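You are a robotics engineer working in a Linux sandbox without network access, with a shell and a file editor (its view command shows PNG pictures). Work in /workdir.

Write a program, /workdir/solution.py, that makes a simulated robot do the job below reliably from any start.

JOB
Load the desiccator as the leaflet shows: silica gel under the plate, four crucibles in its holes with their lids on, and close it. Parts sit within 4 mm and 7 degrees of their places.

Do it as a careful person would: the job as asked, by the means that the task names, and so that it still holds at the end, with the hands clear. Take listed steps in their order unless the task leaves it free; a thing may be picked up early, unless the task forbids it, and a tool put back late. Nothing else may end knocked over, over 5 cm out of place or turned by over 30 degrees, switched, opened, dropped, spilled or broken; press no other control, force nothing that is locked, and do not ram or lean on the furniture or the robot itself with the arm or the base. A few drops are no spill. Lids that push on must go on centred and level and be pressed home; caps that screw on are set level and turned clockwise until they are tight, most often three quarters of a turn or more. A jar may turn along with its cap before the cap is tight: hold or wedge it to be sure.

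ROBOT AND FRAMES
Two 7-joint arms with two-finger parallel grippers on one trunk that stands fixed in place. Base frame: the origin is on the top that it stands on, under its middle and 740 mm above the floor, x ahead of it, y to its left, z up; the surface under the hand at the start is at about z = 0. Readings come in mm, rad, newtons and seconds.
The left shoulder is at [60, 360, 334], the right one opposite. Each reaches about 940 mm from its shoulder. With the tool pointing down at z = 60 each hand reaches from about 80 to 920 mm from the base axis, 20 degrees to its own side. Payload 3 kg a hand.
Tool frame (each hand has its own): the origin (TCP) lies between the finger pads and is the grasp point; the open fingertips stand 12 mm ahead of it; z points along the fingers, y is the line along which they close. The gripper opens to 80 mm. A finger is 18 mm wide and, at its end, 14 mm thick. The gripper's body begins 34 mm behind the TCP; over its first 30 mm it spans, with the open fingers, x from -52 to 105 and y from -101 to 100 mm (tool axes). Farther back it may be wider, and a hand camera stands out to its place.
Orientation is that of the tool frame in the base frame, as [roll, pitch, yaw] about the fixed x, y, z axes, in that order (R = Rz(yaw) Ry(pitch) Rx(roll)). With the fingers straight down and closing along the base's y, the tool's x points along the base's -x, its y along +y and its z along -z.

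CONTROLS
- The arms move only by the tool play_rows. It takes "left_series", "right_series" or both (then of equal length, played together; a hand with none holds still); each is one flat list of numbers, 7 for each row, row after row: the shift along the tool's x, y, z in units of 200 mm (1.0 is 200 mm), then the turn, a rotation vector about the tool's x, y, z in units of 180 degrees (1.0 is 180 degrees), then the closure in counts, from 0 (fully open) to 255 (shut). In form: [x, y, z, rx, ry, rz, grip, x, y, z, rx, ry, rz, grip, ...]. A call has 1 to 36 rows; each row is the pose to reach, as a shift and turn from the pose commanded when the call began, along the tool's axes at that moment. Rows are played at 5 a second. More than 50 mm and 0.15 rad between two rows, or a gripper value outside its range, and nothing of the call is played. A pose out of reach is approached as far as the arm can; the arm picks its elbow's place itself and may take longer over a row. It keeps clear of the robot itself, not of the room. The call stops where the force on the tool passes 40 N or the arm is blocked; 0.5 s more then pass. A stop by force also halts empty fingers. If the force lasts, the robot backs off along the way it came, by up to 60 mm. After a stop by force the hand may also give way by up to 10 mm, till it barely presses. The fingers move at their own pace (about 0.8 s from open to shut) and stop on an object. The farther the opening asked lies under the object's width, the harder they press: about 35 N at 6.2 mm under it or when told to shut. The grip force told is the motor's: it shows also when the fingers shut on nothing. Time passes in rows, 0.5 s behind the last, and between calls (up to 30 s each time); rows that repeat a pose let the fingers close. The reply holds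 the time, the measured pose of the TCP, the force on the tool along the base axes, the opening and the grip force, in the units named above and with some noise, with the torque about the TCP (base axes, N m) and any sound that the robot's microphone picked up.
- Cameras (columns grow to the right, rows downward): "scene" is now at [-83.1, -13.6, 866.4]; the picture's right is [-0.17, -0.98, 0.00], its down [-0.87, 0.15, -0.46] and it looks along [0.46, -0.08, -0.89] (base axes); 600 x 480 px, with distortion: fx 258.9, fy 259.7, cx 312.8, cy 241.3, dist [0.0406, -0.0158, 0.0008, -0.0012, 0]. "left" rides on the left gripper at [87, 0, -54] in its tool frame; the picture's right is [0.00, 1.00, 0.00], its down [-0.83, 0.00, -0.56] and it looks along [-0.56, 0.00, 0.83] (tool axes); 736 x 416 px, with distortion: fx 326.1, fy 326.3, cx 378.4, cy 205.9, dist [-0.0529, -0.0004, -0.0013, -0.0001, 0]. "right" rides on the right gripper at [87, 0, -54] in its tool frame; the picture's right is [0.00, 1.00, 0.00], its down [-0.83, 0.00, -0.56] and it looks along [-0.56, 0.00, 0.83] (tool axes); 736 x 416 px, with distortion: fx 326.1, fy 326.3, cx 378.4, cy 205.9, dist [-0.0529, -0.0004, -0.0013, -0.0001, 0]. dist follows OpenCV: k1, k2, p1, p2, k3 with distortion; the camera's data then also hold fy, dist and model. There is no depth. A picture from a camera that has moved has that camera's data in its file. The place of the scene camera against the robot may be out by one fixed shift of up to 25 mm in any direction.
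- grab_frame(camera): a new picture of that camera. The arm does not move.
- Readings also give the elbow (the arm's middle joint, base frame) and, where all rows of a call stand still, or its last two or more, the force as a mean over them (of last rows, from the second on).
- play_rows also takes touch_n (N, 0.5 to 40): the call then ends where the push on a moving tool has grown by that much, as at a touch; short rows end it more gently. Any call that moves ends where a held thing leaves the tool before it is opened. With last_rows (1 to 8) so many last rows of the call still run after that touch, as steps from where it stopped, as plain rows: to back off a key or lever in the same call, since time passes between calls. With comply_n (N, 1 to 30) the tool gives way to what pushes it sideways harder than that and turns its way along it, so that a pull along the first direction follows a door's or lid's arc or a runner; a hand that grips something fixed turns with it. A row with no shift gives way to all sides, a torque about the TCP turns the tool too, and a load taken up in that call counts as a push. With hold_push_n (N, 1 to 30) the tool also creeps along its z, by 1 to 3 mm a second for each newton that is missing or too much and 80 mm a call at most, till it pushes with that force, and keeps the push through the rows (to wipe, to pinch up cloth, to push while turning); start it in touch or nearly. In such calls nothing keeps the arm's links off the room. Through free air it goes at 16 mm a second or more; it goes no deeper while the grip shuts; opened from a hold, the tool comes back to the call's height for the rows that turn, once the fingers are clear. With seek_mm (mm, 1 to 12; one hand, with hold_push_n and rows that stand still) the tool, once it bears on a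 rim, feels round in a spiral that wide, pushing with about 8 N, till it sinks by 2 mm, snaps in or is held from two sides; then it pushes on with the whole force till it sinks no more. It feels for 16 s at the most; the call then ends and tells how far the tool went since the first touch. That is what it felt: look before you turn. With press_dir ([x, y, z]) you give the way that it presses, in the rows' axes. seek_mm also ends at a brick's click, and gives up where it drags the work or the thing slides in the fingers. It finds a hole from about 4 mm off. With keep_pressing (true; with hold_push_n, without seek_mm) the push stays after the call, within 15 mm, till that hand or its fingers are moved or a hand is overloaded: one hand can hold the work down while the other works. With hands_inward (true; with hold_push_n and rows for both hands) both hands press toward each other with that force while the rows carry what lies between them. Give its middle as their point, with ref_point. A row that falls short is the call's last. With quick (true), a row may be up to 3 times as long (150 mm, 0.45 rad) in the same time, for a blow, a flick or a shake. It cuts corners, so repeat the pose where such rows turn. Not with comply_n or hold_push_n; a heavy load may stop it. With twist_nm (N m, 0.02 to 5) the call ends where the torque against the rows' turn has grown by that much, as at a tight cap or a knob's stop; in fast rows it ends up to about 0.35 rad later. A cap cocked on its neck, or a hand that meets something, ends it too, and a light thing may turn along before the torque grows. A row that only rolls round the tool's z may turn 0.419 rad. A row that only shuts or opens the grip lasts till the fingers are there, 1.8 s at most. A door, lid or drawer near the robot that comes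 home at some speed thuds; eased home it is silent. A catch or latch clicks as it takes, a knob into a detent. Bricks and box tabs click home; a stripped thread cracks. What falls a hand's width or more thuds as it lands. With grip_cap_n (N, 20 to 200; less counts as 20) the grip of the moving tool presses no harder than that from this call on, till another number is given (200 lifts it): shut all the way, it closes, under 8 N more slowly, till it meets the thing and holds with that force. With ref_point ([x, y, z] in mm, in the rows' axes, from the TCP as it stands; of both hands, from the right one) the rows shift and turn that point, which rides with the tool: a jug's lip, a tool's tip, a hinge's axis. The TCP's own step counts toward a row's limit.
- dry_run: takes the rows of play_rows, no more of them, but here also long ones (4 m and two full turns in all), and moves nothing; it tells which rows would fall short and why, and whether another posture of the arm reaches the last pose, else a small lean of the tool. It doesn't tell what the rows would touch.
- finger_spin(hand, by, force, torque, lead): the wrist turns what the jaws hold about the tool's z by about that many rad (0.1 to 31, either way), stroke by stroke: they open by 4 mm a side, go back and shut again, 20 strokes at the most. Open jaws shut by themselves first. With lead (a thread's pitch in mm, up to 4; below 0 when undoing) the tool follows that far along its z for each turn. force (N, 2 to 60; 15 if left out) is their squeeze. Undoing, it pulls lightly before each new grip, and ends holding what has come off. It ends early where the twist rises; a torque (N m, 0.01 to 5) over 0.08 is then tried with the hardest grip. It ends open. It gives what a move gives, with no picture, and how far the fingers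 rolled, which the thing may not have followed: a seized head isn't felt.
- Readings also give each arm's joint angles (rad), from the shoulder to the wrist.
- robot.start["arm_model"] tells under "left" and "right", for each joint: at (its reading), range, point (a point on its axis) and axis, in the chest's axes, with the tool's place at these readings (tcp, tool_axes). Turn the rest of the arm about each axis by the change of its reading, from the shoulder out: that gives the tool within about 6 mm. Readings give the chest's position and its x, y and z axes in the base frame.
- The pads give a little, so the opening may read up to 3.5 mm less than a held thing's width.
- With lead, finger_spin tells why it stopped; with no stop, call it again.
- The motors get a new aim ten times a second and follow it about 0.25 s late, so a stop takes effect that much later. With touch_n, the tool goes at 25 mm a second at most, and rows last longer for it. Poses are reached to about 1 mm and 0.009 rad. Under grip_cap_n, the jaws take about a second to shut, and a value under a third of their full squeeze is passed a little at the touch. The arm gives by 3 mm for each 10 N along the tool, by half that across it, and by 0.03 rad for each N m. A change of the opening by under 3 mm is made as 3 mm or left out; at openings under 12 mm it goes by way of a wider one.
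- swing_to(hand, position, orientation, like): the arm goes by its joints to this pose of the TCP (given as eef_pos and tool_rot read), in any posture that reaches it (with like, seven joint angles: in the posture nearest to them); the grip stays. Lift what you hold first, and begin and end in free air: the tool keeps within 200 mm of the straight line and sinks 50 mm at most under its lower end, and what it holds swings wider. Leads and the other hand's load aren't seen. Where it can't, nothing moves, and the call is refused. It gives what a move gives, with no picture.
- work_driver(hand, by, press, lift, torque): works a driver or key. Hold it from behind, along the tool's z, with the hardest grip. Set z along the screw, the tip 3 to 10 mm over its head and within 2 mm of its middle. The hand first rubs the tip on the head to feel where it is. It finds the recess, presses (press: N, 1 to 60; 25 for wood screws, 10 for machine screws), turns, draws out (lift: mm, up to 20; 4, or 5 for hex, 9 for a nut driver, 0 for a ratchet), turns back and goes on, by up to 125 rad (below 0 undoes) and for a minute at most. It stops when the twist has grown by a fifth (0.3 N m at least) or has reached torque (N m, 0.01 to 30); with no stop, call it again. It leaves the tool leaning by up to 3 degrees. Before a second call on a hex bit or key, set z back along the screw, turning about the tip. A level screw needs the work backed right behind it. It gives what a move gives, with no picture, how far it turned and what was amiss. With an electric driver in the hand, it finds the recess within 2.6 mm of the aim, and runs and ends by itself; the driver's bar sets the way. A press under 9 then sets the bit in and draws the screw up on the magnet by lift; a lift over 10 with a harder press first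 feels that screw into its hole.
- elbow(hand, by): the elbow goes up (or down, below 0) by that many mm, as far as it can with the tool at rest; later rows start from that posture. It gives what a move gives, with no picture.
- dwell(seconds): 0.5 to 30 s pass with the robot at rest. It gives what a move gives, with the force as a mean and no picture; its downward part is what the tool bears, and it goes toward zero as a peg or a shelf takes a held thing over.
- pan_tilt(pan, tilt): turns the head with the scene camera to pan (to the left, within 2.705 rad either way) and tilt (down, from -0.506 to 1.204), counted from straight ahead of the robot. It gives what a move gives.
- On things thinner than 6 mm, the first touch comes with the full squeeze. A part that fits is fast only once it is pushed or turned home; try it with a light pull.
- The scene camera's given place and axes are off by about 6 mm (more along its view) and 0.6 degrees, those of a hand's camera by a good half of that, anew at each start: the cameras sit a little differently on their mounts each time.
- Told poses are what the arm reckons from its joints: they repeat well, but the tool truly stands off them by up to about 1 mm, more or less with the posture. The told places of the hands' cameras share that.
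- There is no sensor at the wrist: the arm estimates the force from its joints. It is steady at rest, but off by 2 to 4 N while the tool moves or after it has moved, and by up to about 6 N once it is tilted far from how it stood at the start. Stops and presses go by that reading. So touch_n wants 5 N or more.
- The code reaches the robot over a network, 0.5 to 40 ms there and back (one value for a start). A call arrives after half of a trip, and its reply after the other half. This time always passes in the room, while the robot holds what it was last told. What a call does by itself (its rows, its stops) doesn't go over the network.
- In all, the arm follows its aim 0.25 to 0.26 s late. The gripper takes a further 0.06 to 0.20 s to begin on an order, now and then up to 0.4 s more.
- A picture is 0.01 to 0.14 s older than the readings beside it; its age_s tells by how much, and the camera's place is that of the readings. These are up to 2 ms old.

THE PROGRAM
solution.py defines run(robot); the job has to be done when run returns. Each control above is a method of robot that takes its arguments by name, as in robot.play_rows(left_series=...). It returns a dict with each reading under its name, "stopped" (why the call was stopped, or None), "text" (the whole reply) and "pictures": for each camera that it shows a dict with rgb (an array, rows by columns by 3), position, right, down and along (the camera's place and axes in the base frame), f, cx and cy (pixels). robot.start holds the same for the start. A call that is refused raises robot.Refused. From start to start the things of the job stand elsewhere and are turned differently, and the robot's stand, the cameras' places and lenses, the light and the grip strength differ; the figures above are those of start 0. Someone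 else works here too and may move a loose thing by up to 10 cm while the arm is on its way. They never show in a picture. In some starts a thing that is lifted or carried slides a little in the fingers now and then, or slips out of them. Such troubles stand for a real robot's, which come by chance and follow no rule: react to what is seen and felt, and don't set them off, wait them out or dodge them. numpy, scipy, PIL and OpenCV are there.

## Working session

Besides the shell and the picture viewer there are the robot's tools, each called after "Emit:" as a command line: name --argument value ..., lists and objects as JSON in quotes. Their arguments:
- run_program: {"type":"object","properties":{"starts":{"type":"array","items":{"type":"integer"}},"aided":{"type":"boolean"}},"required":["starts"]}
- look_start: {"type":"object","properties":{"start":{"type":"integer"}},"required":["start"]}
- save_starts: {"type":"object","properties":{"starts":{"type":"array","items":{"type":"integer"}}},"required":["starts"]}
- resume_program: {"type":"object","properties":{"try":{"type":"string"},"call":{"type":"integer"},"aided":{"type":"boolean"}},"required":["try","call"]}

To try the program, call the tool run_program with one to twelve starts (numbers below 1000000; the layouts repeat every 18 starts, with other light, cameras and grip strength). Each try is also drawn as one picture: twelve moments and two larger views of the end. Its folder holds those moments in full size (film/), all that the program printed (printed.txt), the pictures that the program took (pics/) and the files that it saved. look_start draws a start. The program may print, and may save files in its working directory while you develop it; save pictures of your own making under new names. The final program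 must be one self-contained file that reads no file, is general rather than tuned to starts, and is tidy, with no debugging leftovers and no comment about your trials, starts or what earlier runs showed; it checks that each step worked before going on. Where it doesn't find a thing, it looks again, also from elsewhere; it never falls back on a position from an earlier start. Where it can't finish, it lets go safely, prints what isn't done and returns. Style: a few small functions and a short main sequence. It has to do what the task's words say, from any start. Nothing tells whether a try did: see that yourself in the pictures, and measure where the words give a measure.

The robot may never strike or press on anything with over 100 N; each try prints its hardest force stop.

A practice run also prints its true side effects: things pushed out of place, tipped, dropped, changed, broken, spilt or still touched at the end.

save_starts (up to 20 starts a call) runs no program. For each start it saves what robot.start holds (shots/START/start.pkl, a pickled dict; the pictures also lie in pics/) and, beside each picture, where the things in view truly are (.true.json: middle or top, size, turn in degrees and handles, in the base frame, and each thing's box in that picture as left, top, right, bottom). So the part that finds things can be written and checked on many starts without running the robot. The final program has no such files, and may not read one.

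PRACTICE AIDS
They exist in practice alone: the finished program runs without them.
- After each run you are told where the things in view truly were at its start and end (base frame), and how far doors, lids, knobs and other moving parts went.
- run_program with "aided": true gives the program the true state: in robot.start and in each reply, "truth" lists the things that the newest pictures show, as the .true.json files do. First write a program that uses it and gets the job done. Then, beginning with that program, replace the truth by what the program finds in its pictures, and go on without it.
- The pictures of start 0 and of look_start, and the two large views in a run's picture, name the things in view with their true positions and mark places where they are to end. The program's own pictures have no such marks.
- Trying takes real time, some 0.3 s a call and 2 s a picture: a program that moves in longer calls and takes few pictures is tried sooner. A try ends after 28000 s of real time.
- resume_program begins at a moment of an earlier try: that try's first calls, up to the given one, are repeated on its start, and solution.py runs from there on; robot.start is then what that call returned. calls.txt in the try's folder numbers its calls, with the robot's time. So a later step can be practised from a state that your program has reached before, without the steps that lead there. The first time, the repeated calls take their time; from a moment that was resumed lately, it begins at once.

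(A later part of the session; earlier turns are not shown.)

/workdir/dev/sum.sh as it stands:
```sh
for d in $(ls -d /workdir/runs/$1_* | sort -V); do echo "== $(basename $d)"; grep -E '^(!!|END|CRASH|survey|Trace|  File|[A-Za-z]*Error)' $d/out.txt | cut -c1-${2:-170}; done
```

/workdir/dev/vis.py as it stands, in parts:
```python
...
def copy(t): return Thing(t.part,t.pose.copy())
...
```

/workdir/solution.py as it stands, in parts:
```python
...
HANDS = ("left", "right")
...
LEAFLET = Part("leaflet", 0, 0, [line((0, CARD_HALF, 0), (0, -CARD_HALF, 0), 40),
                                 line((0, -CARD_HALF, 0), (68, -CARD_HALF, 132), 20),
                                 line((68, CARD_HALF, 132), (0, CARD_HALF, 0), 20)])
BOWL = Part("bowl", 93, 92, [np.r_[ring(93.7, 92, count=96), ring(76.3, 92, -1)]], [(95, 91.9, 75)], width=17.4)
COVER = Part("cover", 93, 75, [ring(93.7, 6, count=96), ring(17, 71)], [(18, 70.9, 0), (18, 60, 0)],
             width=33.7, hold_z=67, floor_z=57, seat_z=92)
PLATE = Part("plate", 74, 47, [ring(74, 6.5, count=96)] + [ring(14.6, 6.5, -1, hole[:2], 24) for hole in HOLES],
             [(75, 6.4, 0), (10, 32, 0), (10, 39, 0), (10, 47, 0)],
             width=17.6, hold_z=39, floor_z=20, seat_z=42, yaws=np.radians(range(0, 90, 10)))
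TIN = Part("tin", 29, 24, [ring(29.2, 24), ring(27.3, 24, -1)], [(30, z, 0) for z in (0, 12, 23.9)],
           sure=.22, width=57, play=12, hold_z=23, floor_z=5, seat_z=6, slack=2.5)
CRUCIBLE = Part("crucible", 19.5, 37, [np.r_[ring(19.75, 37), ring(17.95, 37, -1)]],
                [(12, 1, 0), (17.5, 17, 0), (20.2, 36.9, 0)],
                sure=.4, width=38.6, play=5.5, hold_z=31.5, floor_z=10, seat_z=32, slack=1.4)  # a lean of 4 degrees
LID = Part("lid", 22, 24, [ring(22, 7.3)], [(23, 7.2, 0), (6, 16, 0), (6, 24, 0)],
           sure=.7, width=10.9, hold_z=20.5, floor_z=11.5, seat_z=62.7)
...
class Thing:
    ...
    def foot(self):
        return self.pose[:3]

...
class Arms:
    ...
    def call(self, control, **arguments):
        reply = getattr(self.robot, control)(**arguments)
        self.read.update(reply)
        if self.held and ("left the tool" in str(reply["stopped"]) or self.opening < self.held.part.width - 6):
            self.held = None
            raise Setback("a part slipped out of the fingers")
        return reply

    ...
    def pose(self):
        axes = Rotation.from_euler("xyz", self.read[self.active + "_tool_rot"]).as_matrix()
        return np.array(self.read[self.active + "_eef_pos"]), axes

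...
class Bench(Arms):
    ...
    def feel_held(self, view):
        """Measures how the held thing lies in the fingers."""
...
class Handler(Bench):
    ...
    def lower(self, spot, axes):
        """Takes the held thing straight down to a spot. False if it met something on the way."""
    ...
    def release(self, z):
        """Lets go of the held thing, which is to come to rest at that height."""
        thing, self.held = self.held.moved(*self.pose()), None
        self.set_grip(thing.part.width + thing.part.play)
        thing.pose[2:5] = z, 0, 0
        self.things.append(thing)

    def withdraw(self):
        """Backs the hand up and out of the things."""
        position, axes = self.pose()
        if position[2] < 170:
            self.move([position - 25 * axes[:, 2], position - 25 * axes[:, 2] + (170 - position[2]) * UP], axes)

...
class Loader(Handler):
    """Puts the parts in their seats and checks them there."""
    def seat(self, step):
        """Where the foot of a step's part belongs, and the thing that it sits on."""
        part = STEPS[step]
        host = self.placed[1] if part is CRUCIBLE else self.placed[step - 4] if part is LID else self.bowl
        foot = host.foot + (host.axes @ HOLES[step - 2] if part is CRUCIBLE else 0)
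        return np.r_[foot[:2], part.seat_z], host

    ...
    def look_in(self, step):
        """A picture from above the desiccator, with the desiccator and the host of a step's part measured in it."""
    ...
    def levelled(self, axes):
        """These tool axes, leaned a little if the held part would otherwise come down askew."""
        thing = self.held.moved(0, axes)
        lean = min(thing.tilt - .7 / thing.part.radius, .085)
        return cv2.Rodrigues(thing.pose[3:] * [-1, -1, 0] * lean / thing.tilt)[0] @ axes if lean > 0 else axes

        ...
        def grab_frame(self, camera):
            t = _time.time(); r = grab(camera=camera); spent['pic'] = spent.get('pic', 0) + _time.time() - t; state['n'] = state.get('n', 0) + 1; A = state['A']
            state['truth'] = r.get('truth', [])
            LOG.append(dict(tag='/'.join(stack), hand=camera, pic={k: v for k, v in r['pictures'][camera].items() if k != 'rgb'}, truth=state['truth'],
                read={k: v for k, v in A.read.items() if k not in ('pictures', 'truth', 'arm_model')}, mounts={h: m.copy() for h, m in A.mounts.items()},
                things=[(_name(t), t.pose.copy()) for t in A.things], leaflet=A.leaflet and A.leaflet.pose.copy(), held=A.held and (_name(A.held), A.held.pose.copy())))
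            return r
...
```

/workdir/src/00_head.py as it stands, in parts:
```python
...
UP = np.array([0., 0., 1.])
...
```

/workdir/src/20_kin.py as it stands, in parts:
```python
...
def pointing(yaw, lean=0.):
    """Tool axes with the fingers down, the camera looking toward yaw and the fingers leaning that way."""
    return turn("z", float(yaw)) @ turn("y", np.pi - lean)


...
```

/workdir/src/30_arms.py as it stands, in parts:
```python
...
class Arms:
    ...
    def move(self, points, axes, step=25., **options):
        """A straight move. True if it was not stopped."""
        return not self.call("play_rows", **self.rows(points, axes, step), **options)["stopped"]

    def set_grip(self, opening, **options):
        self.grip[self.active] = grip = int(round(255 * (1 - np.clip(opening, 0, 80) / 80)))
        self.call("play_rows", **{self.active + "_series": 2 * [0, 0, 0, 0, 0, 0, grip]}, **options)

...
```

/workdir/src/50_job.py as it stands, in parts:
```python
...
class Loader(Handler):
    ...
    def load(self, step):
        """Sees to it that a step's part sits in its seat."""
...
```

```bash
cd /workdir && bash dev/sum.sh 034 200; for s in 242 249; do tail -12 runs/034_start$s/out.txt; tail -25 runs/034_start$s/calls.txt | tr '\n' ';'; echo; done
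```

```text
== 034_start236
survey t60 12 pic 11 call 50  []
!! close_in lid [ 765.5 -136.1    0. ] None pic 44
!! close_in lid [759.9 -99.9   0. ] None pic 45
END placed 11 t427 real 491 cpu 24 {'play_rows': 217, 'swing_to': 146, 'dry_run': 4, 'pic': 54} pics 68
== 034_start237
survey t66 12 pic 11 call 52  []
!! Refused it found no way there; nothing moved load/put_in/reach/call [ 412.7 -269.5  163.6] t354 pic 47 call 248
END placed 11 t515 real 611 cpu 40 {'play_rows': 252, 'swing_to': 196, 'dry_run': 7, 'pic': 72} pics 71
== 034_start238
survey t61 12 pic 11 call 50  []
!! miss lower crucible dz 4.6 touch held [-0.9 -0.4 32.6] [0.4 0.9] (array([ 2.9, -0.4, -1. ]), 2)
END placed 11 t465 real 531 cpu 31 {'play_rows': 232, 'swing_to': 174, 'dry_run': 5, 'pic': 56} pics 67
== 034_start239
survey t64 12 pic 11 call 50  []
!! miss lower crucible dz 4.7 touch held [ 0.   2.6 33.1] [ 0.5 -3.6] (array([ 3. ,  0.2, -1.1]), 4)
!! miss lower crucible dz 2.6 touch held [ 0.2  3.1 33.2] [ 0.5 -3.8] (array([ 2.8,  0.3, -1.3]), 4)
!! miss lower crucible dz 6.3 touch held [ 2.3  3.4 33.1] [-2.9 -4.7] (array([ 2.8, -0. , -1.1]), 6)
!! no sits 3 crucible [0.5 1.6 0.1] tilt 5 true [-0.4 -0. ] 5 pic 34
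!! close_in lid [520.7 122.6   0. ] None pic 68
END placed 11 t592 real 684 cpu 26 {'play_rows': 310, 'swing_to': 224, 'dry_run': 5, 'pic': 79} pics 80
== 034_start240
survey t61 12 pic 11 call 50  []
!! no sits 0 tin [ 3.3 -1.8  0. ] tilt 0 true [ 3. -2.] 0 pic 16
!! centred [ 1.  -0.1  6. ]
!! no sits 3 crucible [0.  1.6 0.6] tilt 5 true [-0.5  0. ] 5 pic 35
END placed 11 t590 real 665 cpu 37 {'play_rows': 297, 'swing_to': 204, 'dry_run': 7, 'pic': 78} pics 85
== 034_start241
survey t62 12 pic 11 call 50  []
END placed 11 t413 real 477 cpu 22 {'play_rows': 210, 'swing_to': 136, 'dry_run': 6, 'pic': 57} pics 62
== 034_start242
survey t65 12 pic 11 call 51  []
!! slid [ 267.3 -100.1    0. ] [ 264.  -100.3    0. ] (array([0. , 0.7, 0. ]), 0)
!! made room lid [ 175.9 -294.     0. ]
!! BAD sits 10 cover [-0.4  0.   0. ] tilt 0 true [-9.  3.] 0 pic 72
END placed 11 t523 real 644 cpu 37 {'play_rows': 291, 'swing_to': 189, 'dry_run': 7, 'pic': 69} pics 73
== 034_start243
survey t62 12 pic 11 call 50  []
END placed 11 t496 real 567 cpu 33 {'play_rows': 245, 'swing_to': 181, 'dry_run': 6, 'pic': 60} pics 71
== 034_start244
survey t62 12 pic 11 call 50  []
!! no sits 0 tin [ 3.8 -2.5  0. ] tilt 0 true [ 4. -2.] 0 pic 16
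!! centred [0.2 0.3 6. ]
!! Setback a part slipped out of the fingers load/fetch/pick:plate/call [394.8 128.3 107.6] t180 pic 26 call 132
survey t210 12 pic 32 call 159  []
!! close_in lid [ 287.2 -605.2    0. ] None pic 61
!! close_in lid [ 268.2 -627.3    0. ] None pic 62
END placed 11 t610 real 689 cpu 42 {'play_rows': 302, 'swing_to': 214, 'dry_run': 8, 'pic': 78} pics 88
== 034_start245
survey t62 12 pic 11 call 50  []
END placed 11 t469 real 542 cpu 26 {'play_rows': 227, 'swing_to': 168, 'dry_run': 6, 'pic': 67} pics 69
== 034_start246
survey t65 12 pic 11 call 51  []
!! Refused it found no way there; nothing moved load/put_in/reach/call [ 472.2 -305.8  375.1] t360 pic 51 call 262
!! Refused it found no way there; nothing moved load/put_in/reach/call [ 441.7 -409.   186.9] t362 pic 51 call 264
END placed 11 t476 real 564 cpu 35 {'play_rows': 232, 'swing_to': 183, 'dry_run': 5, 'pic': 56} pics 68
== 034_start249
survey t64 12 pic 11 call 52  []
!! BAD sits 10 cover [ 0.1 -2.7  0. ] tilt 0 true [7. 6.] 0 pic 73
END placed 11 t550 real 640 cpu 41 {'play_rows': 258, 'swing_to': 216, 'dry_run': 7, 'pic': 62} pics 74
   sits 8 lid [-0.  0.  0.] tilt 0 true [0. 0.] 1 pic 56
!! slid [ 267.3 -100.1    0. ] [ 264.  -100.3    0. ] (array([0. , 0.7, 0. ]), 0)
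!! made room lid [ 175.9 -294.     0. ]
pick lid [ 174.2 -294.6    0. ] l lean 27 w10.6 t447
   lower lid dz -0.2  held [11.1  0.3 24.2] [-26.1  -0.1] (array([-0.3,  0.7,  0. ]), 0)
pick lid [440.4  -0.2   0. ] l lean -0 w10.6 t470
   lower lid dz 0.3  held [ 0.   0.5 23.7] [2.1 0.3] (array([ 0.3,  0.3, -0.1]), 0)
   sits 9 lid [1.1 0.9 0. ] tilt 0 true [1. 1.] 0 pic 65
pick cover [ 441.4 -363.2    0. ] r lean -0 w33.3 t508
   lower cover dz 0.1  held [ 0.1 -0.7 70.1] [ 0.2 -0.1] (array([-0.3, -0. , -0. ]), 0)
!! BAD sits 10 cover [-0.4  0.   0. ] tilt 0 true [-9.  3.] 0 pic 72
END placed 11 t523 real 644 cpu 37 {'play_rows': 291, 'swing_to': 189, 'dry_run': 7, 'pic': 69} pics 73
346 489.5 s grab_frame;347 492.6 s swing_to;348 495.2 s swing_to;349 497.2 s swing_to;350 499.2 s swing_to;351 499.2 s dry_run;352 500.5 s play_rows;353 500.6 s grab_frame;354 501.9 s play_rows;355 502.0 s grab_frame;356 503.9 s play_rows;357 506.2 s play_rows;358 507.9 s play_rows;359 510.7 s swing_to;360 510.7 s dry_run;361 510.7 s grab_frame;362 511.9 s play_rows;363 513.5 s play_rows;364 515.2 s play_rows;365 516.3 s play_rows;366 517.5 s play_rows;367 518.4 s play_rows;368 518.5 s grab_frame;369 520.8 s swing_to;370 523.0 s swing_to;
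pick lid [398.1   1.2   0. ] l lean -0 w10.6 t442
   lower lid dz 0.1  held [-0.7  0.4 24.2] [ 1.6 -0.3] (array([ 0.4, -0.3,  0.8]), 0)
   sits 8 lid [-0.3 -0.8  0. ] tilt 0 true [0. 0.] 0 pic 59
pick lid [ 167.7 -425.8    0. ] r lean -56 w10.9 t470
   lower lid dz 0.8  held [-19.3  -0.   14.9] [48.1 -1.1] (array([ 0.3, -0.9, -0.4]), 0)
pick lid [399.4  -0.7   0. ] l lean -0 w10.9 t495
   lower lid dz 0.2  held [-0.1  0.7 24.4] [1.9 0. ] (array([0.2, 0.1, 0.5]), 0)
   sits 9 lid [ 0.4 -0.   0. ] tilt 0 true [0. 0.] 0 pic 66
pick cover [ 391.8 -374.3    0. ] r lean -0 w33.9 t531
   lower cover dz -0.2  held [ 1.2 -0.2 69.8] [ 0.9 -0.4] (array([-0.8,  0.4,  0.7]), 0)
!! BAD sits 10 cover [ 0.1 -2.7  0. ] tilt 0 true [7. 6.] 0 pic 73
END placed 11 t550 real 640 cpu 41 {'play_rows': 258, 'swing_to': 216, 'dry_run': 7, 'pic': 62} pics 74
372 522.6 s swing_to;373 522.6 s dry_run;374 523.9 s play_rows;375 523.9 s grab_frame;376 525.2 s play_rows;377 525.2 s grab_frame;378 527.2 s play_rows;379 528.9 s play_rows;380 530.6 s play_rows;381 532.7 s swing_to;382 534.4 s swing_to;383 536.0 s swing_to;384 536.0 s dry_run;385 536.0 s grab_frame;386 537.2 s play_rows;387 538.7 s play_rows;388 540.2 s play_rows;389 541.3 s play_rows;390 542.2 s play_rows;391 543.1 s play_rows;392 543.1 s grab_frame;393 544.9 s swing_to;394 546.5 s swing_to;395 548.1 s swing_to;396 549.8 s swing_to;
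```

View /workdir/runs/034_start249/film.png

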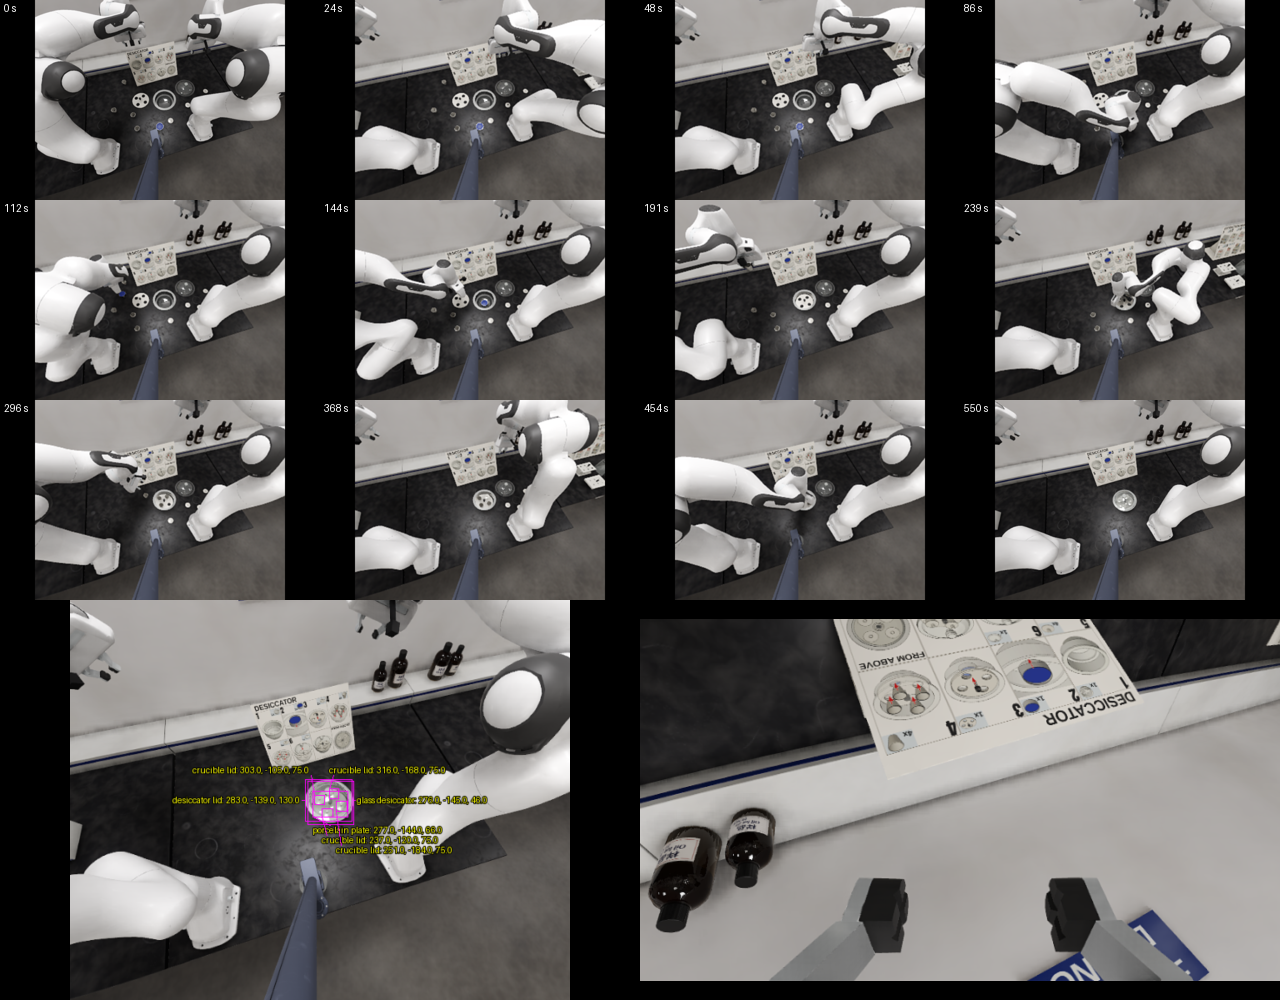

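```bash
cd /workdir && python - <<'E'
import pickle,numpy as np
np.set_printoptions(precision=2,suppress=True,linewidth=200)
for s in (242,249):
    L=pickle.load(open(f'runs/034_start{s}/log.pkl','rb'))
    for i,l in list(enumerate(L))[-6:]:
        T={t['name']:t for t in l['truth']}
        b=T.get('glass desiccator'); c=T.get('desiccator lid'); h=l['hand']
        print(s,i,l['tag'],'true bowl',b and (b['centre'],b['yaw']),'cover',c and (c['centre'],c['tilt']),'map',l['things'][0][1][:2],l['read'][h+'_eef_pos'],l['read'][h+'_joint angles'])
E
ls runs/034_start249/pics | tail -6
```

```text
242 67 load/sits:lid/look_in true bowl ([264.0, -101.0, 46.0], -90.0) cover ([441.0, -363.0, 38.0], 0) map [ 264.17 -100.51] [264.2, -100.8, 235.2] [-0.443, -0.218, 1.583, 2.327, 0.302, 0.84, 1.702]
242 68 load/sits:lid/look_in true bowl ([264.0, -101.0, 46.0], -90.0) cover ([441.0, -363.0, 38.0], 0) map [ 264.09 -100.58] [264.2, -100.8, 235.2] [-0.443, -0.218, 1.583, 2.327, 0.302, 0.84, 1.702]
242 69 load/fetch/pick:cover/close_in:cover true bowl ([264.0, -101.0, 46.0], -90.0) cover ([441.0, -363.0, 38.0], 0) map [ 264.14 -100.54] [441.4, -362.8, 190.1] [-0.002, -0.248, -0.007, 2.765, 0.005, 0.627, -1.847]
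242 70 load/fetch/pick:cover/close_in:cover true bowl ([264.0, -101.0, 46.0], -90.0) cover ([441.0, -363.0, 38.0], 0) map [ 264.14 -100.54] [441.4, -363.2, 103.2] [-0.002, 0.03, -0.007, 2.782, -0.01, 0.333, -1.834]
242 71 load/put_in/look_in true bowl ([264.0, -101.0, 46.0], -90.0) cover ([264.0, -100.0, 202.0], 0) map [ 264.14 -100.54] [263.8, -100.5, 234.6] [-0.171, -1.094, 1.114, 2.789, 0.983, 1.271, -1.936]
242 72 load/sits:cover/look_in true bowl ([272.0, -104.0, 46.0], -77.0) cover ([263.0, -101.0, 130.0], 0) map [ 264.71 -101.65] [264.5, -100.9, 235.2] [-0.171, -1.089, 1.108, 2.789, 0.981, 1.271, -1.934]
249 68 load/sits:lid/look_in true bowl ([285.0, -141.0, 46.0], 91.0) cover ([391.0, -375.0, 38.0], 0) map [ 284.49 -140.86] [284.8, -140.7, 234.9] [1.963, 0.18, -0.831, 2.18, 0.182, 0.85, 1.761]
249 69 load/sits:lid/look_in true bowl ([285.0, -141.0, 46.0], 91.0) cover ([391.0, -375.0, 38.0], 0) map [ 284.52 -140.88] [284.8, -140.7, 234.9] [1.963, 0.18, -0.831, 2.18, 0.182, 0.85, 1.761]
249 70 load/fetch/pick:cover/close_in:cover true bowl ([285.0, -141.0, 46.0], 91.0) cover ([391.0, -375.0, 38.0], 0) map [ 284.49 -140.83] [391.2, -374.7, 190.2] [-1.176, -1.086, 1.276, 2.815, 1.133, 1.201, -1.367]
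249 71 load/fetch/pick:cover/close_in:cover true bowl ([285.0, -141.0, 46.0], 91.0) cover ([391.0, -375.0, 38.0], 0) map [ 284.49 -140.83] [391.1, -373.5, 103.8] [-1.339, -0.981, 1.62, 2.81, 1.403, 1.005, -1.463]
249 72 load/put_in/look_in true bowl ([285.0, -141.0, 46.0], 91.0) cover ([286.0, -141.0, 203.0], 0) map [ 284.49 -140.83] [284.3, -140.6, 234.6] [-0.225, -1.093, 1.059, 2.84, 0.949, 1.257, -2.827]
249 73 load/sits:cover/look_in true bowl ([276.0, -145.0, 46.0], 106.0) cover ([283.0, -139.0, 130.0], 0) map [ 285.93 -140.46] [284.7, -140.9, 234.9] [-0.22, -1.091, 1.054, 2.843, 0.951, 1.25, -2.829]
420_right.json
420_right.png
429_right.json
429_right.png
436_right.json
436_right.png
```

```bash
cd /workdir && cat > dev/mkprobe.py <<'E'
import pickle,glob,sys
# usage: mkprobe.py run_dir pic_index probe_file
L=pickle.load(open('/workdir/runs/%s/log.pkl'%sys.argv[1],'rb'))
l={k:v for k,v in L[int(sys.argv[2])].items() if k in ('things','leaflet','mounts','held','hand')}
src=''.join(open(f).read() for f in sorted(glob.glob('/workdir/src/*.py')))
head='''
import pickle as _p
np.set_printoptions(precision=2,suppress=True,linewidth=200)
def restore(robot):
    l=_p.loads(%r)
    PARTS={p.kind:p for p in (LEAFLET,BOWL,COVER,PLATE,TIN,CRUCIBLE,LID)}
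    A=Loader(robot); A.things=[Thing(PARTS[k],p.copy()) for k,p in l['things']]
    A.bowl=A.things[0]; A.home=A.bowl.foot.copy(); A.leaflet=Thing(LEAFLET,l['leaflet']); A.active=l['hand']; A.mounts=l['mounts']
    A.held=l['held'] and Thing(PARTS[l['held'][0]],l['held'][1]); A.grip={h:160 for h in HANDS}; A.grip[A.active]=255 if A.held else 0
    for i,t in enumerate([t for t in A.things if t.foot[2]>3]): A.placed[i]=t
    return A
'''%pickle.dumps(l)
open('/workdir/solution.py','w').write(src+head+open(sys.argv[3]).read())
E
cat > dev/probe_cover.py <<'E'
def run(robot):
    A=restore(robot); call=A.call
    def traced(control,**k):
        r=call(control,**k); h=A.active
        T={t['name']:t for t in robot.grab_frame(camera=h)['truth']}; b=T.get('glass desiccator'); c=T.get('desiccator lid')
        print(control,r['stopped'],r[h+'_eef_pos'],r[h+'_force'],r[h+'_grip_width'],r[h+'_joint angles'],'bowl',b and (b['centre'],b['yaw'],b['tilt']),'cover',c and (c['centre'],c['yaw'],c['tilt']))
        return r
    A.call=traced
    axes=A.pose()[1]
    A.feel_held(A.look_in(10))
    print(A.lower(A.seat(10)[0],A.levelled(axes)))
    A.release(92); A.withdraw()
E
python dev/mkprobe.py 034_start249 72 dev/probe_cover.py; python - <<'E'
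import pickle
for s,i in ((242,71),(249,72)):
    L=pickle.load(open(f'/workdir/runs/034_start{s}/log.pkl','rb'))
    for l in L[i-1:i+2]: print(s,[(t['name'][-6:],t['centre'],t['yaw']) for t in l['truth'] if t['name']!='leaflet'])
E
```

```text
242 [('ccator', [264.0, -101.0, 46.0], -90.0), ('el tin', [263.0, -107.0, 18.0], -156.0), (' plate', [263.0, -101.0, 66.0], 89.0), ('ucible', [296.0, -135.0, 51.0], 16.0), ('le lid', [296.0, -134.0, 75.0], 104.0), ('ucible', [297.0, -68.0, 51.0], 163.0), ('le lid', [297.0, -68.0, 75.0], 146.0), ('ucible', [230.0, -134.0, 51.0], 46.0), ('le lid', [231.0, -67.0, 75.0], -109.0), ('ucible', [231.0, -67.0, 50.0], -54.0), ('le lid', [231.0, -133.0, 75.0], -141.0), ('or lid', [441.0, -363.0, 38.0], 93.0)]
242 [('ccator', [264.0, -101.0, 46.0], -90.0), ('el tin', [263.0, -107.0, 18.0], -156.0), (' plate', [263.0, -101.0, 66.0], 89.0), ('ucible', [296.0, -135.0, 51.0], 16.0), ('le lid', [296.0, -134.0, 75.0], 104.0), ('ucible', [297.0, -68.0, 51.0], 163.0), ('le lid', [297.0, -68.0, 75.0], 146.0), ('ucible', [230.0, -134.0, 51.0], 46.0), ('le lid', [231.0, -67.0, 75.0], -109.0), ('ucible', [231.0, -67.0, 50.0], -54.0), ('le lid', [231.0, -133.0, 75.0], -141.0), ('or lid', [264.0, -100.0, 202.0], 108.0)]
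242 [('ccator', [272.0, -104.0, 46.0], -77.0), ('el tin', [268.0, -109.0, 18.0], -144.0), (' plate', [273.0, -103.0, 66.0], 100.0), ('ucible', [311.0, -130.0, 51.0], 27.0), ('le lid', [312.0, -129.0, 75.0], 115.0), ('ucible', [299.0, -64.0, 51.0], 174.0), ('le lid', [298.0, -65.0, 75.0], 160.0), ('ucible', [246.0, -141.0, 51.0], 57.0), ('le lid', [234.0, -78.0, 75.0], -94.0), ('ucible', [234.0, -76.0, 50.0], -42.0), ('le lid', [247.0, -141.0, 75.0], -131.0), ('or lid', [263.0, -101.0, 130.0], 97.0)]
249 [('ccator', [285.0, -141.0, 46.0], 91.0), ('el tin', [284.0, -140.0, 18.0], -158.0), (' plate', [286.0, -139.0, 66.0], -1.0), ('ucible', [253.0, -106.0, 50.0], -144.0), ('le lid', [318.0, -172.0, 75.0], 30.0), ('ucible', [318.0, -173.0, 51.0], -119.0), ('le lid', [320.0, -106.0, 75.0], -48.0), ('ucible', [319.0, -107.0, 51.0], -138.0), ('le lid', [253.0, -106.0, 75.0], -161.0), ('ucible', [252.0, -172.0, 51.0], -102.0), ('le lid', [252.0, -172.0, 75.0], -162.0), ('or lid', [391.0, -375.0, 38.0], 75.0)]
249 [('ccator', [285.0, -141.0, 46.0], 91.0), ('el tin', [284.0, -140.0, 18.0], -158.0), (' plate', [286.0, -139.0, 66.0], -1.0), ('ucible', [253.0, -106.0, 50.0], -144.0), ('le lid', [318.0, -172.0, 75.0], 30.0), ('ucible', [318.0, -173.0, 51.0], -119.0), ('le lid', [320.0, -106.0, 75.0], -48.0), ('ucible', [319.0, -107.0, 51.0], -138.0), ('le lid', [253.0, -106.0, 75.0], -161.0), ('ucible', [252.0, -172.0, 51.0], -102.0), ('le lid', [252.0, -172.0, 75.0], -162.0), ('or lid', [286.0, -141.0, 203.0], -150.0)]
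249 [('ccator', [276.0, -145.0, 46.0], 106.0), ('el tin', [278.0, -141.0, 18.0], -146.0), (' plate', [277.0, -144.0, 66.0], 12.0), ('ucible', [237.0, -118.0, 50.0], -130.0), ('le lid', [316.0, -168.0, 75.0], 53.0), ('ucible', [316.0, -169.0, 51.0], -105.0), ('le lid', [303.0, -105.0, 75.0], -28.0), ('ucible', [302.0, -104.0, 51.0], -130.0), ('le lid', [237.0, -120.0, 75.0], -145.0), ('ucible', [251.0, -183.0, 51.0], -88.0), ('le lid', [251.0, -184.0, 75.0], -150.0), ('or lid', [283.0, -139.0, 130.0], -170.0)]
```

Emit:
resume_program --try "runs/034_start249" --call 385 --aided true

```text
start 249: the program ran to its end; ended at 543 s after 11 calls; force stops 0; side effects: none; picture: runs/035_start249/film.png
truly, at the start (base frame, mm): glass desiccator middle [285.0, -141.0, 46.0], turned 91.0 degrees; silica gel tin middle [101.0, -50.0, 12.0], turned -52.0 degrees; porcelain plate middle [379.0, 54.0, 24.0], turned 93.0 degrees; crucible middle [251.0, 135.0, 19.0], turned -114.0 degrees; crucible lid middle [125.0, -148.0, 12.0], turned -136.0 degrees; crucible middle [600.0, 167.0, 19.0], turned 48.0 degrees; crucible lid middle [303.0, -547.0, 12.0], turned 118.0 degrees; crucible middle [338.0, 281.0, 19.0], turned -19.0 degrees; crucible lid middle [216.0, -335.0, 12.0], turned 97.0 degrees; crucible middle [132.0, 120.0, 19.0], turned 36.0 degrees; desiccator lid middle [391.0, -375.0, 38.0], turned 75.0 degrees; leaflet middle [644.0, -144.0, 133.0], turned -87.0 degrees
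truly, at the end (base frame, mm): glass desiccator middle [285.0, -141.0, 46.0], turned 91.0 degrees; porcelain plate middle [286.0, -139.0, 66.0], turned -1.0 degrees; crucible middle [253.0, -106.0, 50.0], turned -144.0 degrees; crucible lid middle [318.0, -172.0, 75.0], turned 30.0 degrees; crucible middle [318.0, -173.0, 51.0], turned -119.0 degrees; crucible lid middle [320.0, -106.0, 75.0], turned -48.0 degrees; crucible lid middle [253.0, -106.0, 75.0], turned -161.0 degrees; crucible middle [252.0, -172.0, 51.0], turned -102.0 degrees; crucible lid middle [252.0, -172.0, 75.0], turned -162.0 degrees; desiccator lid middle [286.0, -141.0, 130.0], turned -150.0 degrees; leaflet middle [644.0, -144.0, 133.0], turned -87.0 degrees
play_rows None [284.0, -140.7, 185.1] [-0.9, 1.0, -4.5] 33.9 [-0.248, -1.016, 1.222, 2.887, 1.096, 1.108, -2.866] bowl ([285.0, -141.0, 46.0], 91.0, 0) cover ([286.0, -141.0, 153.0], -150.0, 0)
play_rows None [283.9, -140.5, 166.3] [-2.2, -1.5, -4.0] 33.9 [-0.272, -0.969, 1.29, 2.894, 1.148, 1.045, -2.88] bowl ([285.0, -141.0, 46.0], 91.0, 0) cover ([286.0, -141.0, 134.0], -150.0, 0)
play_rows None [283.9, -140.4, 161.9] [-2.3, -2.1, -3.6] 33.9 [-0.283, -0.958, 1.307, 2.89, 1.15, 1.035, -2.88] bowl ([285.0, -141.0, 46.0], 91.0, 0) cover ([286.0, -141.0, 130.0], -150.0, 0)
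True
play_rows None [283.9, -140.4, 161.9] [-1.1, -2.0, 1.0] 48.7 [-0.283, -0.958, 1.307, 2.89, 1.15, 1.035, -2.88] bowl ([285.0, -141.0, 46.0], 91.0, 0) cover ([286.0, -141.0, 130.0], -150.0, 0)
play_rows None [283.5, -140.9, 194.9] [-1.5, 0.2, 2.2] 48.7 [-0.232, -1.025, 1.182, 2.882, 1.051, 1.131, -2.845] bowl ([285.0, -141.0, 46.0], 91.0, 0) cover ([286.0, -141.0, 130.0], -150.0, 0)
```

```bash
cd /workdir && python - <<'E'
import pickle,glob,numpy as np
n=0
for d in sorted(glob.glob('runs/0[1-3]*_start*')):
    try: L=pickle.load(open(d+'/log.pkl','rb'))
    except Exception: continue
    idx=[i for i,l in enumerate(L) if l.get('held') and l['held'][0]=='cover' and 'put_in' in l['tag']]
    if not idx or idx[-1]+1>=len(L): continue
    a,b=[{t['name']:t for t in L[i]['truth']} for i in (idx[-1],idx[-1]+1)]
    try:
        db=np.subtract(b['glass desiccator']['centre'],a['glass desiccator']['centre'])[:2]; dy=b['glass desiccator']['yaw']-a['glass desiccator']['yaw']; dc=b['desiccator lid']['yaw']-a['desiccator lid']['yaw']
    except KeyError: continue
    n+=1; l=L[idx[-1]]; h=l['hand']
    out=[x for x in open(d+'/out.txt') if 'lower cover' in x][-1]
    if abs(dy)>0 or abs(dc)>1 or abs(db).max()>1: print(d[5:],db,dy,dc,h,np.round(l['read'][h+'_joint angles'],1),out[14:60],a['desiccator lid']['yaw']-a['glass desiccator']['yaw'])
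print(n)
E
```

```text
026_start17 [0. 0.] 0.0 360.0 right [ 1.1 -0.3 -0.3  2.6 -0.1  0.8 -2. ]  dz -0.1  held [-1.  -1.2 70.1] [ 0.1 -0.1] (a -167.0
034_start242 [ 8. -3.] 13.0 -11.0 right [-0.2 -1.1  1.1  2.8  1.   1.3 -1.9]  dz 0.1  held [ 0.1 -0.7 70.1] [ 0.2 -0.1] (ar 198.0
034_start249 [-9. -4.] 15.0 -20.0 right [-0.2 -1.1  1.1  2.8  0.9  1.3 -2.8]  dz -0.2  held [ 1.2 -0.2 69.8] [ 0.9 -0.4] (a -241.0
67
```

```bash
cd /workdir && python - <<'E'
import pickle,glob,numpy as np
R=[]
for d in sorted(glob.glob('runs/0[1-3]*_start*')):
    try: L=pickle.load(open(d+'/log.pkl','rb'))
    except Exception: continue
    idx=[i for i,l in enumerate(L) if l.get('held') and l['held'][0]=='cover' and 'put_in' in l['tag']]
    if not idx or idx[-1]+1>=len(L): continue
    l=L[idx[-1]]; h=l['hand']; q=np.array(l['read'][h+'_joint angles'])
    out=[x for x in open(d+'/out.txt') if 'lower cover' in x][-1]
    R.append((q[3],d[5:],h[0],np.round(q,2),out[14:62]))
for r in sorted(R,key=lambda r:-r[0])[:14]: print(*r[1:])
import collections
print(collections.Counter(('touch' in r[4]) for r in R), np.percentile([float(r[4].split()[1]) for r in R],[0,10,50,90,100]))
E
sed -n 384,393p runs/034_start249/calls.txt; cat runs/035_start249/calls.txt | tail -12
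```

```text
028_start105 r [-0.23 -1.1   1.06  2.84  0.96  1.26 -2.57]  dz 0.2  held [-0.5  0.3 70.3] [-0.2  0.3] (arra
034_start249 r [-0.22 -1.09  1.06  2.84  0.95  1.26 -2.83]  dz -0.2  held [ 1.2 -0.2 69.8] [ 0.9 -0.4] (arr
026_start15 r [-0.24 -1.11  1.06  2.84  0.96  1.27 -2.32]  dz 0.3  held [ 0.2  0.7 69.7] [-0.   0.1] (arra
028_start111 r [-0.34 -1.08  1.08  2.82  0.96  1.25  1.01]  dz -0.4  held [ 0.9  0.4 71. ] [-0.6  0.4] (arr
029_start219 r [-0.33 -1.06  1.07  2.82  0.94  1.24  0.75]  dz 0.1  held [-0.7 -0.8 70.9] [-0.3  0.2] (arra
019_start3 r [-0.33 -1.07  1.08  2.82  0.95  1.25  0.76]  dz 0.5  held [ 0.1 -0.1 69.6] [-0.1  0.1] (arra
034_start237 r [-0.34 -1.08  1.08  2.82  0.96  1.25  1.01]  dz 0.5  held [ 0.3 -0.6 69.8] [-0.3 -0.2] (arra
029_start116 r [-0.17 -1.14  1.11  2.8   1.    1.31  1.71]  dz 0.5  held [-0.1 -1.3 70. ] [0.8 0.1] (array(
030_start224 r [-0.17 -1.11  1.11  2.8   0.98  1.28 -1.42]  dz 0.4  held [-1.  -0.6 69.5] [-0.3 -0. ] (arra
021_start8 r [-0.18 -1.07  1.1   2.79  0.97  1.25 -1.68]  dz -0.2  held [ 0.5 -1.  69.6] [-0.7 -0.2] (arr
034_start242 r [-0.17 -1.09  1.11  2.79  0.98  1.27 -1.94]  dz 0.1  held [ 0.1 -0.7 70.1] [ 0.2 -0.1] (arra
028_start102 r [-0.5  -1.02  1.11  2.77  0.95  1.22  0.12]  dz 0.3  held [-0.8  0.7 70.5] [-0.1  0.2] (arra
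026_start12 r [-0.5  -1.02  1.11  2.77  0.95  1.21 -2.77]  dz 0.3  held [ 0.1  0.4 70.9] [-0.2  0. ] (arra
034_start246 r [-0.51 -1.03  1.11  2.77  0.95  1.22 -2.51]  dz 0.3  held [-0.5 -0.5 69.7] [-0.5  0. ] (arra
Counter({False: 67}) [-0.4 -0.1  0.3  0.7  1. ]
384 536.0 s dry_run
385 536.0 s grab_frame
386 537.2 s play_rows
387 538.7 s play_rows
388 540.2 s play_rows
389 541.3 s play_rows
390 542.2 s play_rows
391 543.1 s play_rows
392 543.1 s grab_frame
393 544.9 s swing_to
385 536.0 s grab_frame
386 536.0 s grab_frame
387 537.2 s play_rows
388 537.2 s grab_frame
389 538.7 s play_rows
390 538.7 s grab_frame
391 540.2 s play_rows
392 540.2 s grab_frame
393 541.5 s play_rows
394 541.5 s grab_frame
395 542.6 s play_rows
396 542.6 s grab_frame
```

```bash
cd /workdir && cat > solution.py <<'E'
def run(robot):
    s=robot.start
    print({k:s[k] for k in ('right_eef_pos','right_force','right_wrist_torque','right_grip_width','right_joint angles','right_tool_rot','stopped') if k in s})
    for t in robot.grab_frame(camera='right')['truth']:
        if 'desicc' in t['name']: print(t)
E
```

```text
(no output)
```

Emit:
resume_program --try "runs/034_start249" --call 388 --aided true

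```text
start 249: the program ran to its end; ended at 540 s after 1 calls; force stops 0; side effects: dry lid is still touched; picture: runs/036_start249/film.png
truly, at the start (base frame, mm): glass desiccator middle [285.0, -141.0, 46.0], turned 91.0 degrees; silica gel tin middle [101.0, -50.0, 12.0], turned -52.0 degrees; porcelain plate middle [379.0, 54.0, 24.0], turned 93.0 degrees; crucible middle [251.0, 135.0, 19.0], turned -114.0 degrees; crucible lid middle [125.0, -148.0, 12.0], turned -136.0 degrees; crucible middle [600.0, 167.0, 19.0], turned 48.0 degrees; crucible lid middle [303.0, -547.0, 12.0], turned 118.0 degrees; crucible middle [338.0, 281.0, 19.0], turned -19.0 degrees; crucible lid middle [216.0, -335.0, 12.0], turned 97.0 degrees; crucible middle [132.0, 120.0, 19.0], turned 36.0 degrees; desiccator lid middle [391.0, -375.0, 38.0], turned 75.0 degrees; leaflet middle [644.0, -144.0, 133.0], turned -87.0 degrees
truly, at the end (base frame, mm): glass desiccator middle [285.0, -141.0, 46.0], turned 91.0 degrees; porcelain plate middle [286.0, -139.0, 66.0], turned -1.0 degrees; crucible middle [253.0, -106.0, 50.0], turned -144.0 degrees; crucible lid middle [318.0, -172.0, 75.0], turned 30.0 degrees; crucible lid middle [320.0, -106.0, 75.0], turned -48.0 degrees; crucible lid middle [253.0, -106.0, 75.0], turned -161.0 degrees; crucible middle [252.0, -172.0, 51.0], turned -102.0 degrees; crucible lid middle [252.0, -172.0, 75.0], turned -162.0 degrees; desiccator lid middle [286.0, -141.0, 130.0], turned -150.0 degrees; leaflet middle [644.0, -144.0, 133.0], turned -87.0 degrees
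{'right_eef_pos': [283.8, -140.2, 161.7], 'right_force': [-2.7, -2.1, -2.2], 'right_wrist_torque': [0.51, -0.57, -0.03], 'right_grip_width': 33.9, 'right_joint angles': [-0.284, -0.96, 1.311, 2.89, 1.157, 1.035, -2.882], 'right_tool_rot': [3.142, -0.009, -0.262], 'stopped': None}
{'name': 'glass desiccator', 'centre': [285.0, -141.0, 46.0], 'size': [186.0, 186.0, 92.0], 'yaw': 91.0, 'tilt': 0, 'foot_top_z': [0.0, 92.0]}
{'name': 'desiccator lid', 'centre': [286.0, -141.0, 130.0], 'size': [184.0, 184.0, 75.0], 'yaw': -150.0, 'tilt': 0, 'foot_top_z': [92.0, 167.0]}
```

Emit:
resume_program --try "runs/034_start249" --call 389 --aided true

```text
start 249: the program ran to its end; ended at 541 s after 1 calls; force stops 0; side effects: none; picture: runs/037_start249/film.png
truly, at the start (base frame, mm): glass desiccator middle [285.0, -141.0, 46.0], turned 91.0 degrees; silica gel tin middle [101.0, -50.0, 12.0], turned -52.0 degrees; porcelain plate middle [379.0, 54.0, 24.0], turned 93.0 degrees; crucible middle [251.0, 135.0, 19.0], turned -114.0 degrees; crucible lid middle [125.0, -148.0, 12.0], turned -136.0 degrees; crucible middle [600.0, 167.0, 19.0], turned 48.0 degrees; crucible lid middle [303.0, -547.0, 12.0], turned 118.0 degrees; crucible middle [338.0, 281.0, 19.0], turned -19.0 degrees; crucible lid middle [216.0, -335.0, 12.0], turned 97.0 degrees; crucible middle [132.0, 120.0, 19.0], turned 36.0 degrees; desiccator lid middle [391.0, -375.0, 38.0], turned 75.0 degrees; leaflet middle [644.0, -144.0, 133.0], turned -87.0 degrees
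truly, at the end (base frame, mm): glass desiccator middle [276.0, -145.0, 46.0], turned 106.0 degrees; porcelain plate middle [277.0, -144.0, 66.0], turned 12.0 degrees; crucible middle [237.0, -118.0, 50.0], turned -130.0 degrees; crucible lid middle [316.0, -168.0, 75.0], turned 53.0 degrees; crucible lid middle [303.0, -105.0, 75.0], turned -28.0 degrees; crucible lid middle [237.0, -120.0, 75.0], turned -145.0 degrees; crucible middle [251.0, -183.0, 51.0], turned -88.0 degrees; crucible lid middle [251.0, -184.0, 75.0], turned -150.0 degrees; desiccator lid middle [283.0, -139.0, 130.0], turned -170.0 degrees; leaflet middle [644.0, -144.0, 133.0], turned -87.0 degrees
{'right_eef_pos': [283.9, -140.2, 161.8], 'right_force': [-0.2, -0.9, 0.5], 'right_wrist_torque': [0.24, -0.21, -0.11], 'right_grip_width': 48.7, 'right_joint angles': [-0.284, -0.96, 1.311, 2.89, 1.157, 1.035, -2.882], 'right_tool_rot': [-3.141, -0.009, -0.262], 'stopped': None}
{'name': 'glass desiccator', 'centre': [276.0, -145.0, 46.0], 'size': [186.0, 186.0, 92.0], 'yaw': 106.0, 'tilt': 0, 'foot_top_z': [0.0, 92.0]}
{'name': 'desiccator lid', 'centre': [283.0, -139.0, 130.0], 'size': [184.0, 184.0, 75.0], 'yaw': -170.0, 'tilt': 0, 'foot_top_z': [92.0, 167.0]}
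```

```bash
cd /workdir && cat > dev/judge.py <<'E'
import pickle,glob,sys,numpy as np
def judge(T):
    g=lambda n:[t for t in T if t['name']==n]
    if not g('glass desiccator'): return None
    b=np.array(g('glass desiccator')[0]['centre'][:2]); r={}
    d=lambda t,p:float(np.linalg.norm(np.array(t['centre'][:2])-p))
    for k,n in (('tin','silica gel tin'),('plate','porcelain plate'),('cover','desiccator lid')):
        r[k]=[(d(t,b),t['tilt']) for t in g(n)]
    p=g('porcelain plate')
    if p:
        a=np.radians(p[0]['yaw']+45+90*np.arange(4)); H=np.array(p[0]['centre'][:2])+47*np.c_[np.cos(a),np.sin(a)]
        r['cr']=[(min(d(t,h) for h in H),t['tilt']) for t in g('crucible')]
        r['lid']=[(min(d(t,h) for h in H),t['tilt']) for t in g('crucible lid')]
    return r
if __name__=='__main__':
    W={}
    for d in sorted(sum((glob.glob('/workdir/runs/%s_start*'%p) for p in sys.argv[1:]),[])):
        try: L=pickle.load(open(d+'/log.pkl','rb'))
        except Exception: continue
        r=judge(L[-1]['truth']) if L else None
        if not r or 'cover' not in L[-1]['tag']: print(d[14:],'unfinished'); continue
        m={k:(max(x[0] for x in v),max(x[1] for x in v),len(v)) if v else None for k,v in r.items()}
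        for k,v in m.items():
            if v: W.setdefault(k,[]).append(v[:2])
        if any(not v or v[0]>3 or v[1]>4 for v in m.values()): print(d[14:],{k:v and '%.1f/%d(%d)'%v for k,v in m.items()})
    for k,v in W.items(): print(k,len(v),'mm',np.round(np.percentile(np.array(v)[:,0],[50,90,100]),1),'deg',np.percentile(np.array(v)[:,1],[50,90,100]))
E
python dev/judge.py 019 021 026 028 029 030 034
```

```text
019_start5 unfinished
021_start8 {'tin': '4.1/0(1)', 'plate': '2.2/0(1)', 'cover': '0.0/0(1)', 'cr': '0.6/0(4)', 'lid': '1.4/0(4)'}
026_start14 {'tin': '1.4/0(1)', 'plate': '0.0/0(1)', 'cover': '0.0/0(1)', 'cr': '0.9/5(4)', 'lid': '2.9/5(4)'}
028_start104 {'tin': '2.2/0(1)', 'plate': '3.2/0(1)', 'cover': '2.2/0(1)', 'cr': '0.8/1(4)', 'lid': '1.5/1(4)'}
029_start116 {'tin': '3.2/0(1)', 'plate': '1.4/0(1)', 'cover': '1.0/0(1)', 'cr': '1.0/2(4)', 'lid': '1.4/2(4)'}
030_start224 {'tin': '5.1/0(1)', 'plate': '1.4/0(1)', 'cover': '0.0/0(1)', 'cr': '0.7/1(4)', 'lid': '1.0/1(4)'}
030_start227 {'tin': '1.0/0(1)', 'plate': '1.0/0(1)', 'cover': '1.0/0(1)', 'cr': '0.9/3(4)', 'lid': '3.3/3(4)'}
030_start231 unfinished
030_start232 {'tin': '3.2/0(1)', 'plate': '2.2/0(1)', 'cover': '0.0/0(1)', 'cr': '0.9/2(4)', 'lid': '1.8/2(4)'}
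034_start242 {'tin': '6.4/0(1)', 'plate': '1.4/0(1)', 'cover': '9.5/0(1)', 'cr': '1.1/1(4)', 'lid': '2.0/1(4)'}
034_start249 {'tin': '4.5/0(1)', 'plate': '1.4/0(1)', 'cover': '9.2/0(1)', 'cr': '0.8/4(4)', 'lid': '1.7/4(4)'}
tin 66 mm [1.4 2.2 6.4] deg [0. 0. 0.]
plate 66 mm [1.4 2.2 3.2] deg [0. 0. 0.]
cover 66 mm [1.  1.4 9.5] deg [0. 0. 0.]
cr 66 mm [0.8 1.1 1.5] deg [1. 2. 5.]
lid 66 mm [1.5 2.3 3.3] deg [1. 2. 5.]
```

```bash
cd /workdir && python - <<'E'
import pickle,numpy as np
for d in ('021_start8','026_start8','029_start116','030_start224','034_start242'):
    try: L=pickle.load(open(f'runs/{d}/log.pkl','rb'))
    except Exception: continue
    last=None; print(d)
    for i,l in enumerate(L):
        T={t['name']:t for t in l['truth']}
        if 'silica gel tin' in T and 'glass desiccator' in T and T['silica gel tin']['centre'][2]<20:
            o=tuple(np.subtract(T['silica gel tin']['centre'],T['glass desiccator']['centre'])[:2]),T['glass desiccator']['yaw'],T['silica gel tin']['yaw']
            if o!=last: print('  ',i,l['tag'],*map(np.array,o))
            last=o
E
cat > dev/probe_cover.py <<'E'
def run(robot):
    A=restore(robot); A.held=None; h=A.active; rng=np.random.default_rng(SEED)
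    def truth():
        T={t['name']:t for t in robot.grab_frame(camera=h)['truth']}; return T['glass desiccator'],T['desiccator lid']
    axes0=A.pose()[1]; yaw0=np.arctan2(-axes0[0,1],axes0[1,1]); z0=161.8
    A.set_grip(48.7); b,c=truth(); print('first',b['centre'],b['yaw'],c['centre'],c['yaw'])
    count={}
    for n in range(N):
        mode=MODES[n%len(MODES)]
        axes=pointing(yaw0-.3); A.move([c['centre'][0]-1.5,c['centre'][1]+.5,z0],axes)
        A.set_grip(0,grip_cap_n=30)
        axes=pointing(yaw0-.3-rng.uniform(0,.25),rng.normal(0,.004)); xy=np.array(b['centre'][:2])+[-1.5,.5]+rng.normal(0,.7,2)
        A.move([A.pose()[0]+6*UP,[*xy,z0+4]],axes)
        b1,c1=truth()
        dz={'A':rng.uniform(-.3,.6),'B':-2,'C':2}[mode]
        A.move([*xy,z0+dz],axes,step=1,touch_n=6)
        A.set_grip(48.7)
        b2,c2=truth()
        for what,(x,y,u,v) in (('lift',(b,b1,c,c)),('set',(b1,b2,c1,c2))):
            if abs(x['yaw']-y['yaw'])>1 or np.abs(np.subtract(x['centre'],y['centre'])).max()>1 or 1<abs(u['yaw']-v['yaw'])<350:
                print('GLITCH',n,what,mode,'dz %.1f'%dz,'rel yaw',(c1['yaw']-b1['yaw'])%360,np.subtract(y['centre'],x['centre']),y['yaw']-x['yaw'],v['yaw']-u['yaw'])
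        count[mode]=count.get(mode,0)+1; b,c=b2,c2
    print(count)
E
python dev/mkprobe.py 034_start249 72 dev/probe_cover.py; echo "SEED=0; N=90; MODES='ABC'" >> solution.py
```

```text
021_start8
   0 survey [-69. 187.] -88.0 -49.0
   15 load/sits:tin/look_in [1. 0.] -88.0 -160.0
   34 load/sits:crucible/look_in [1. 0.] -89.0 -161.0
   58 load/fetch/make_room:lid/slide_bowl [-1. -4.] -89.0 -161.0
029_start116
   0 survey [-69. 187.] -88.0 -49.0
   15 load/sits:tin/look_in [0. 0.] -88.0 -34.0
   66 load/fetch/make_room:lid/slide_bowl [-1. -3.] -90.0 -35.0
030_start224
   0 survey [-69. 187.] -88.0 -49.0
   15 load/sits:tin/look_in [-2. -3.] -88.0 -153.0
   20 load/centre:tin/look_in [ 0. -1.] -88.0 -153.0
   65 load/fetch/make_room:lid/slide_bowl [-1. -5.] -89.0 -154.0
034_start242
   0 survey [-69. 187.] -88.0 -49.0
   15 load/sits:tin/look_in [ 0. -1.] -88.0 -154.0
   58 load/fetch/make_room:lid/slide_bowl [-1. -6.] -90.0 -156.0
   72 load/sits:cover/look_in [-4. -5.] -77.0 -144.0
```

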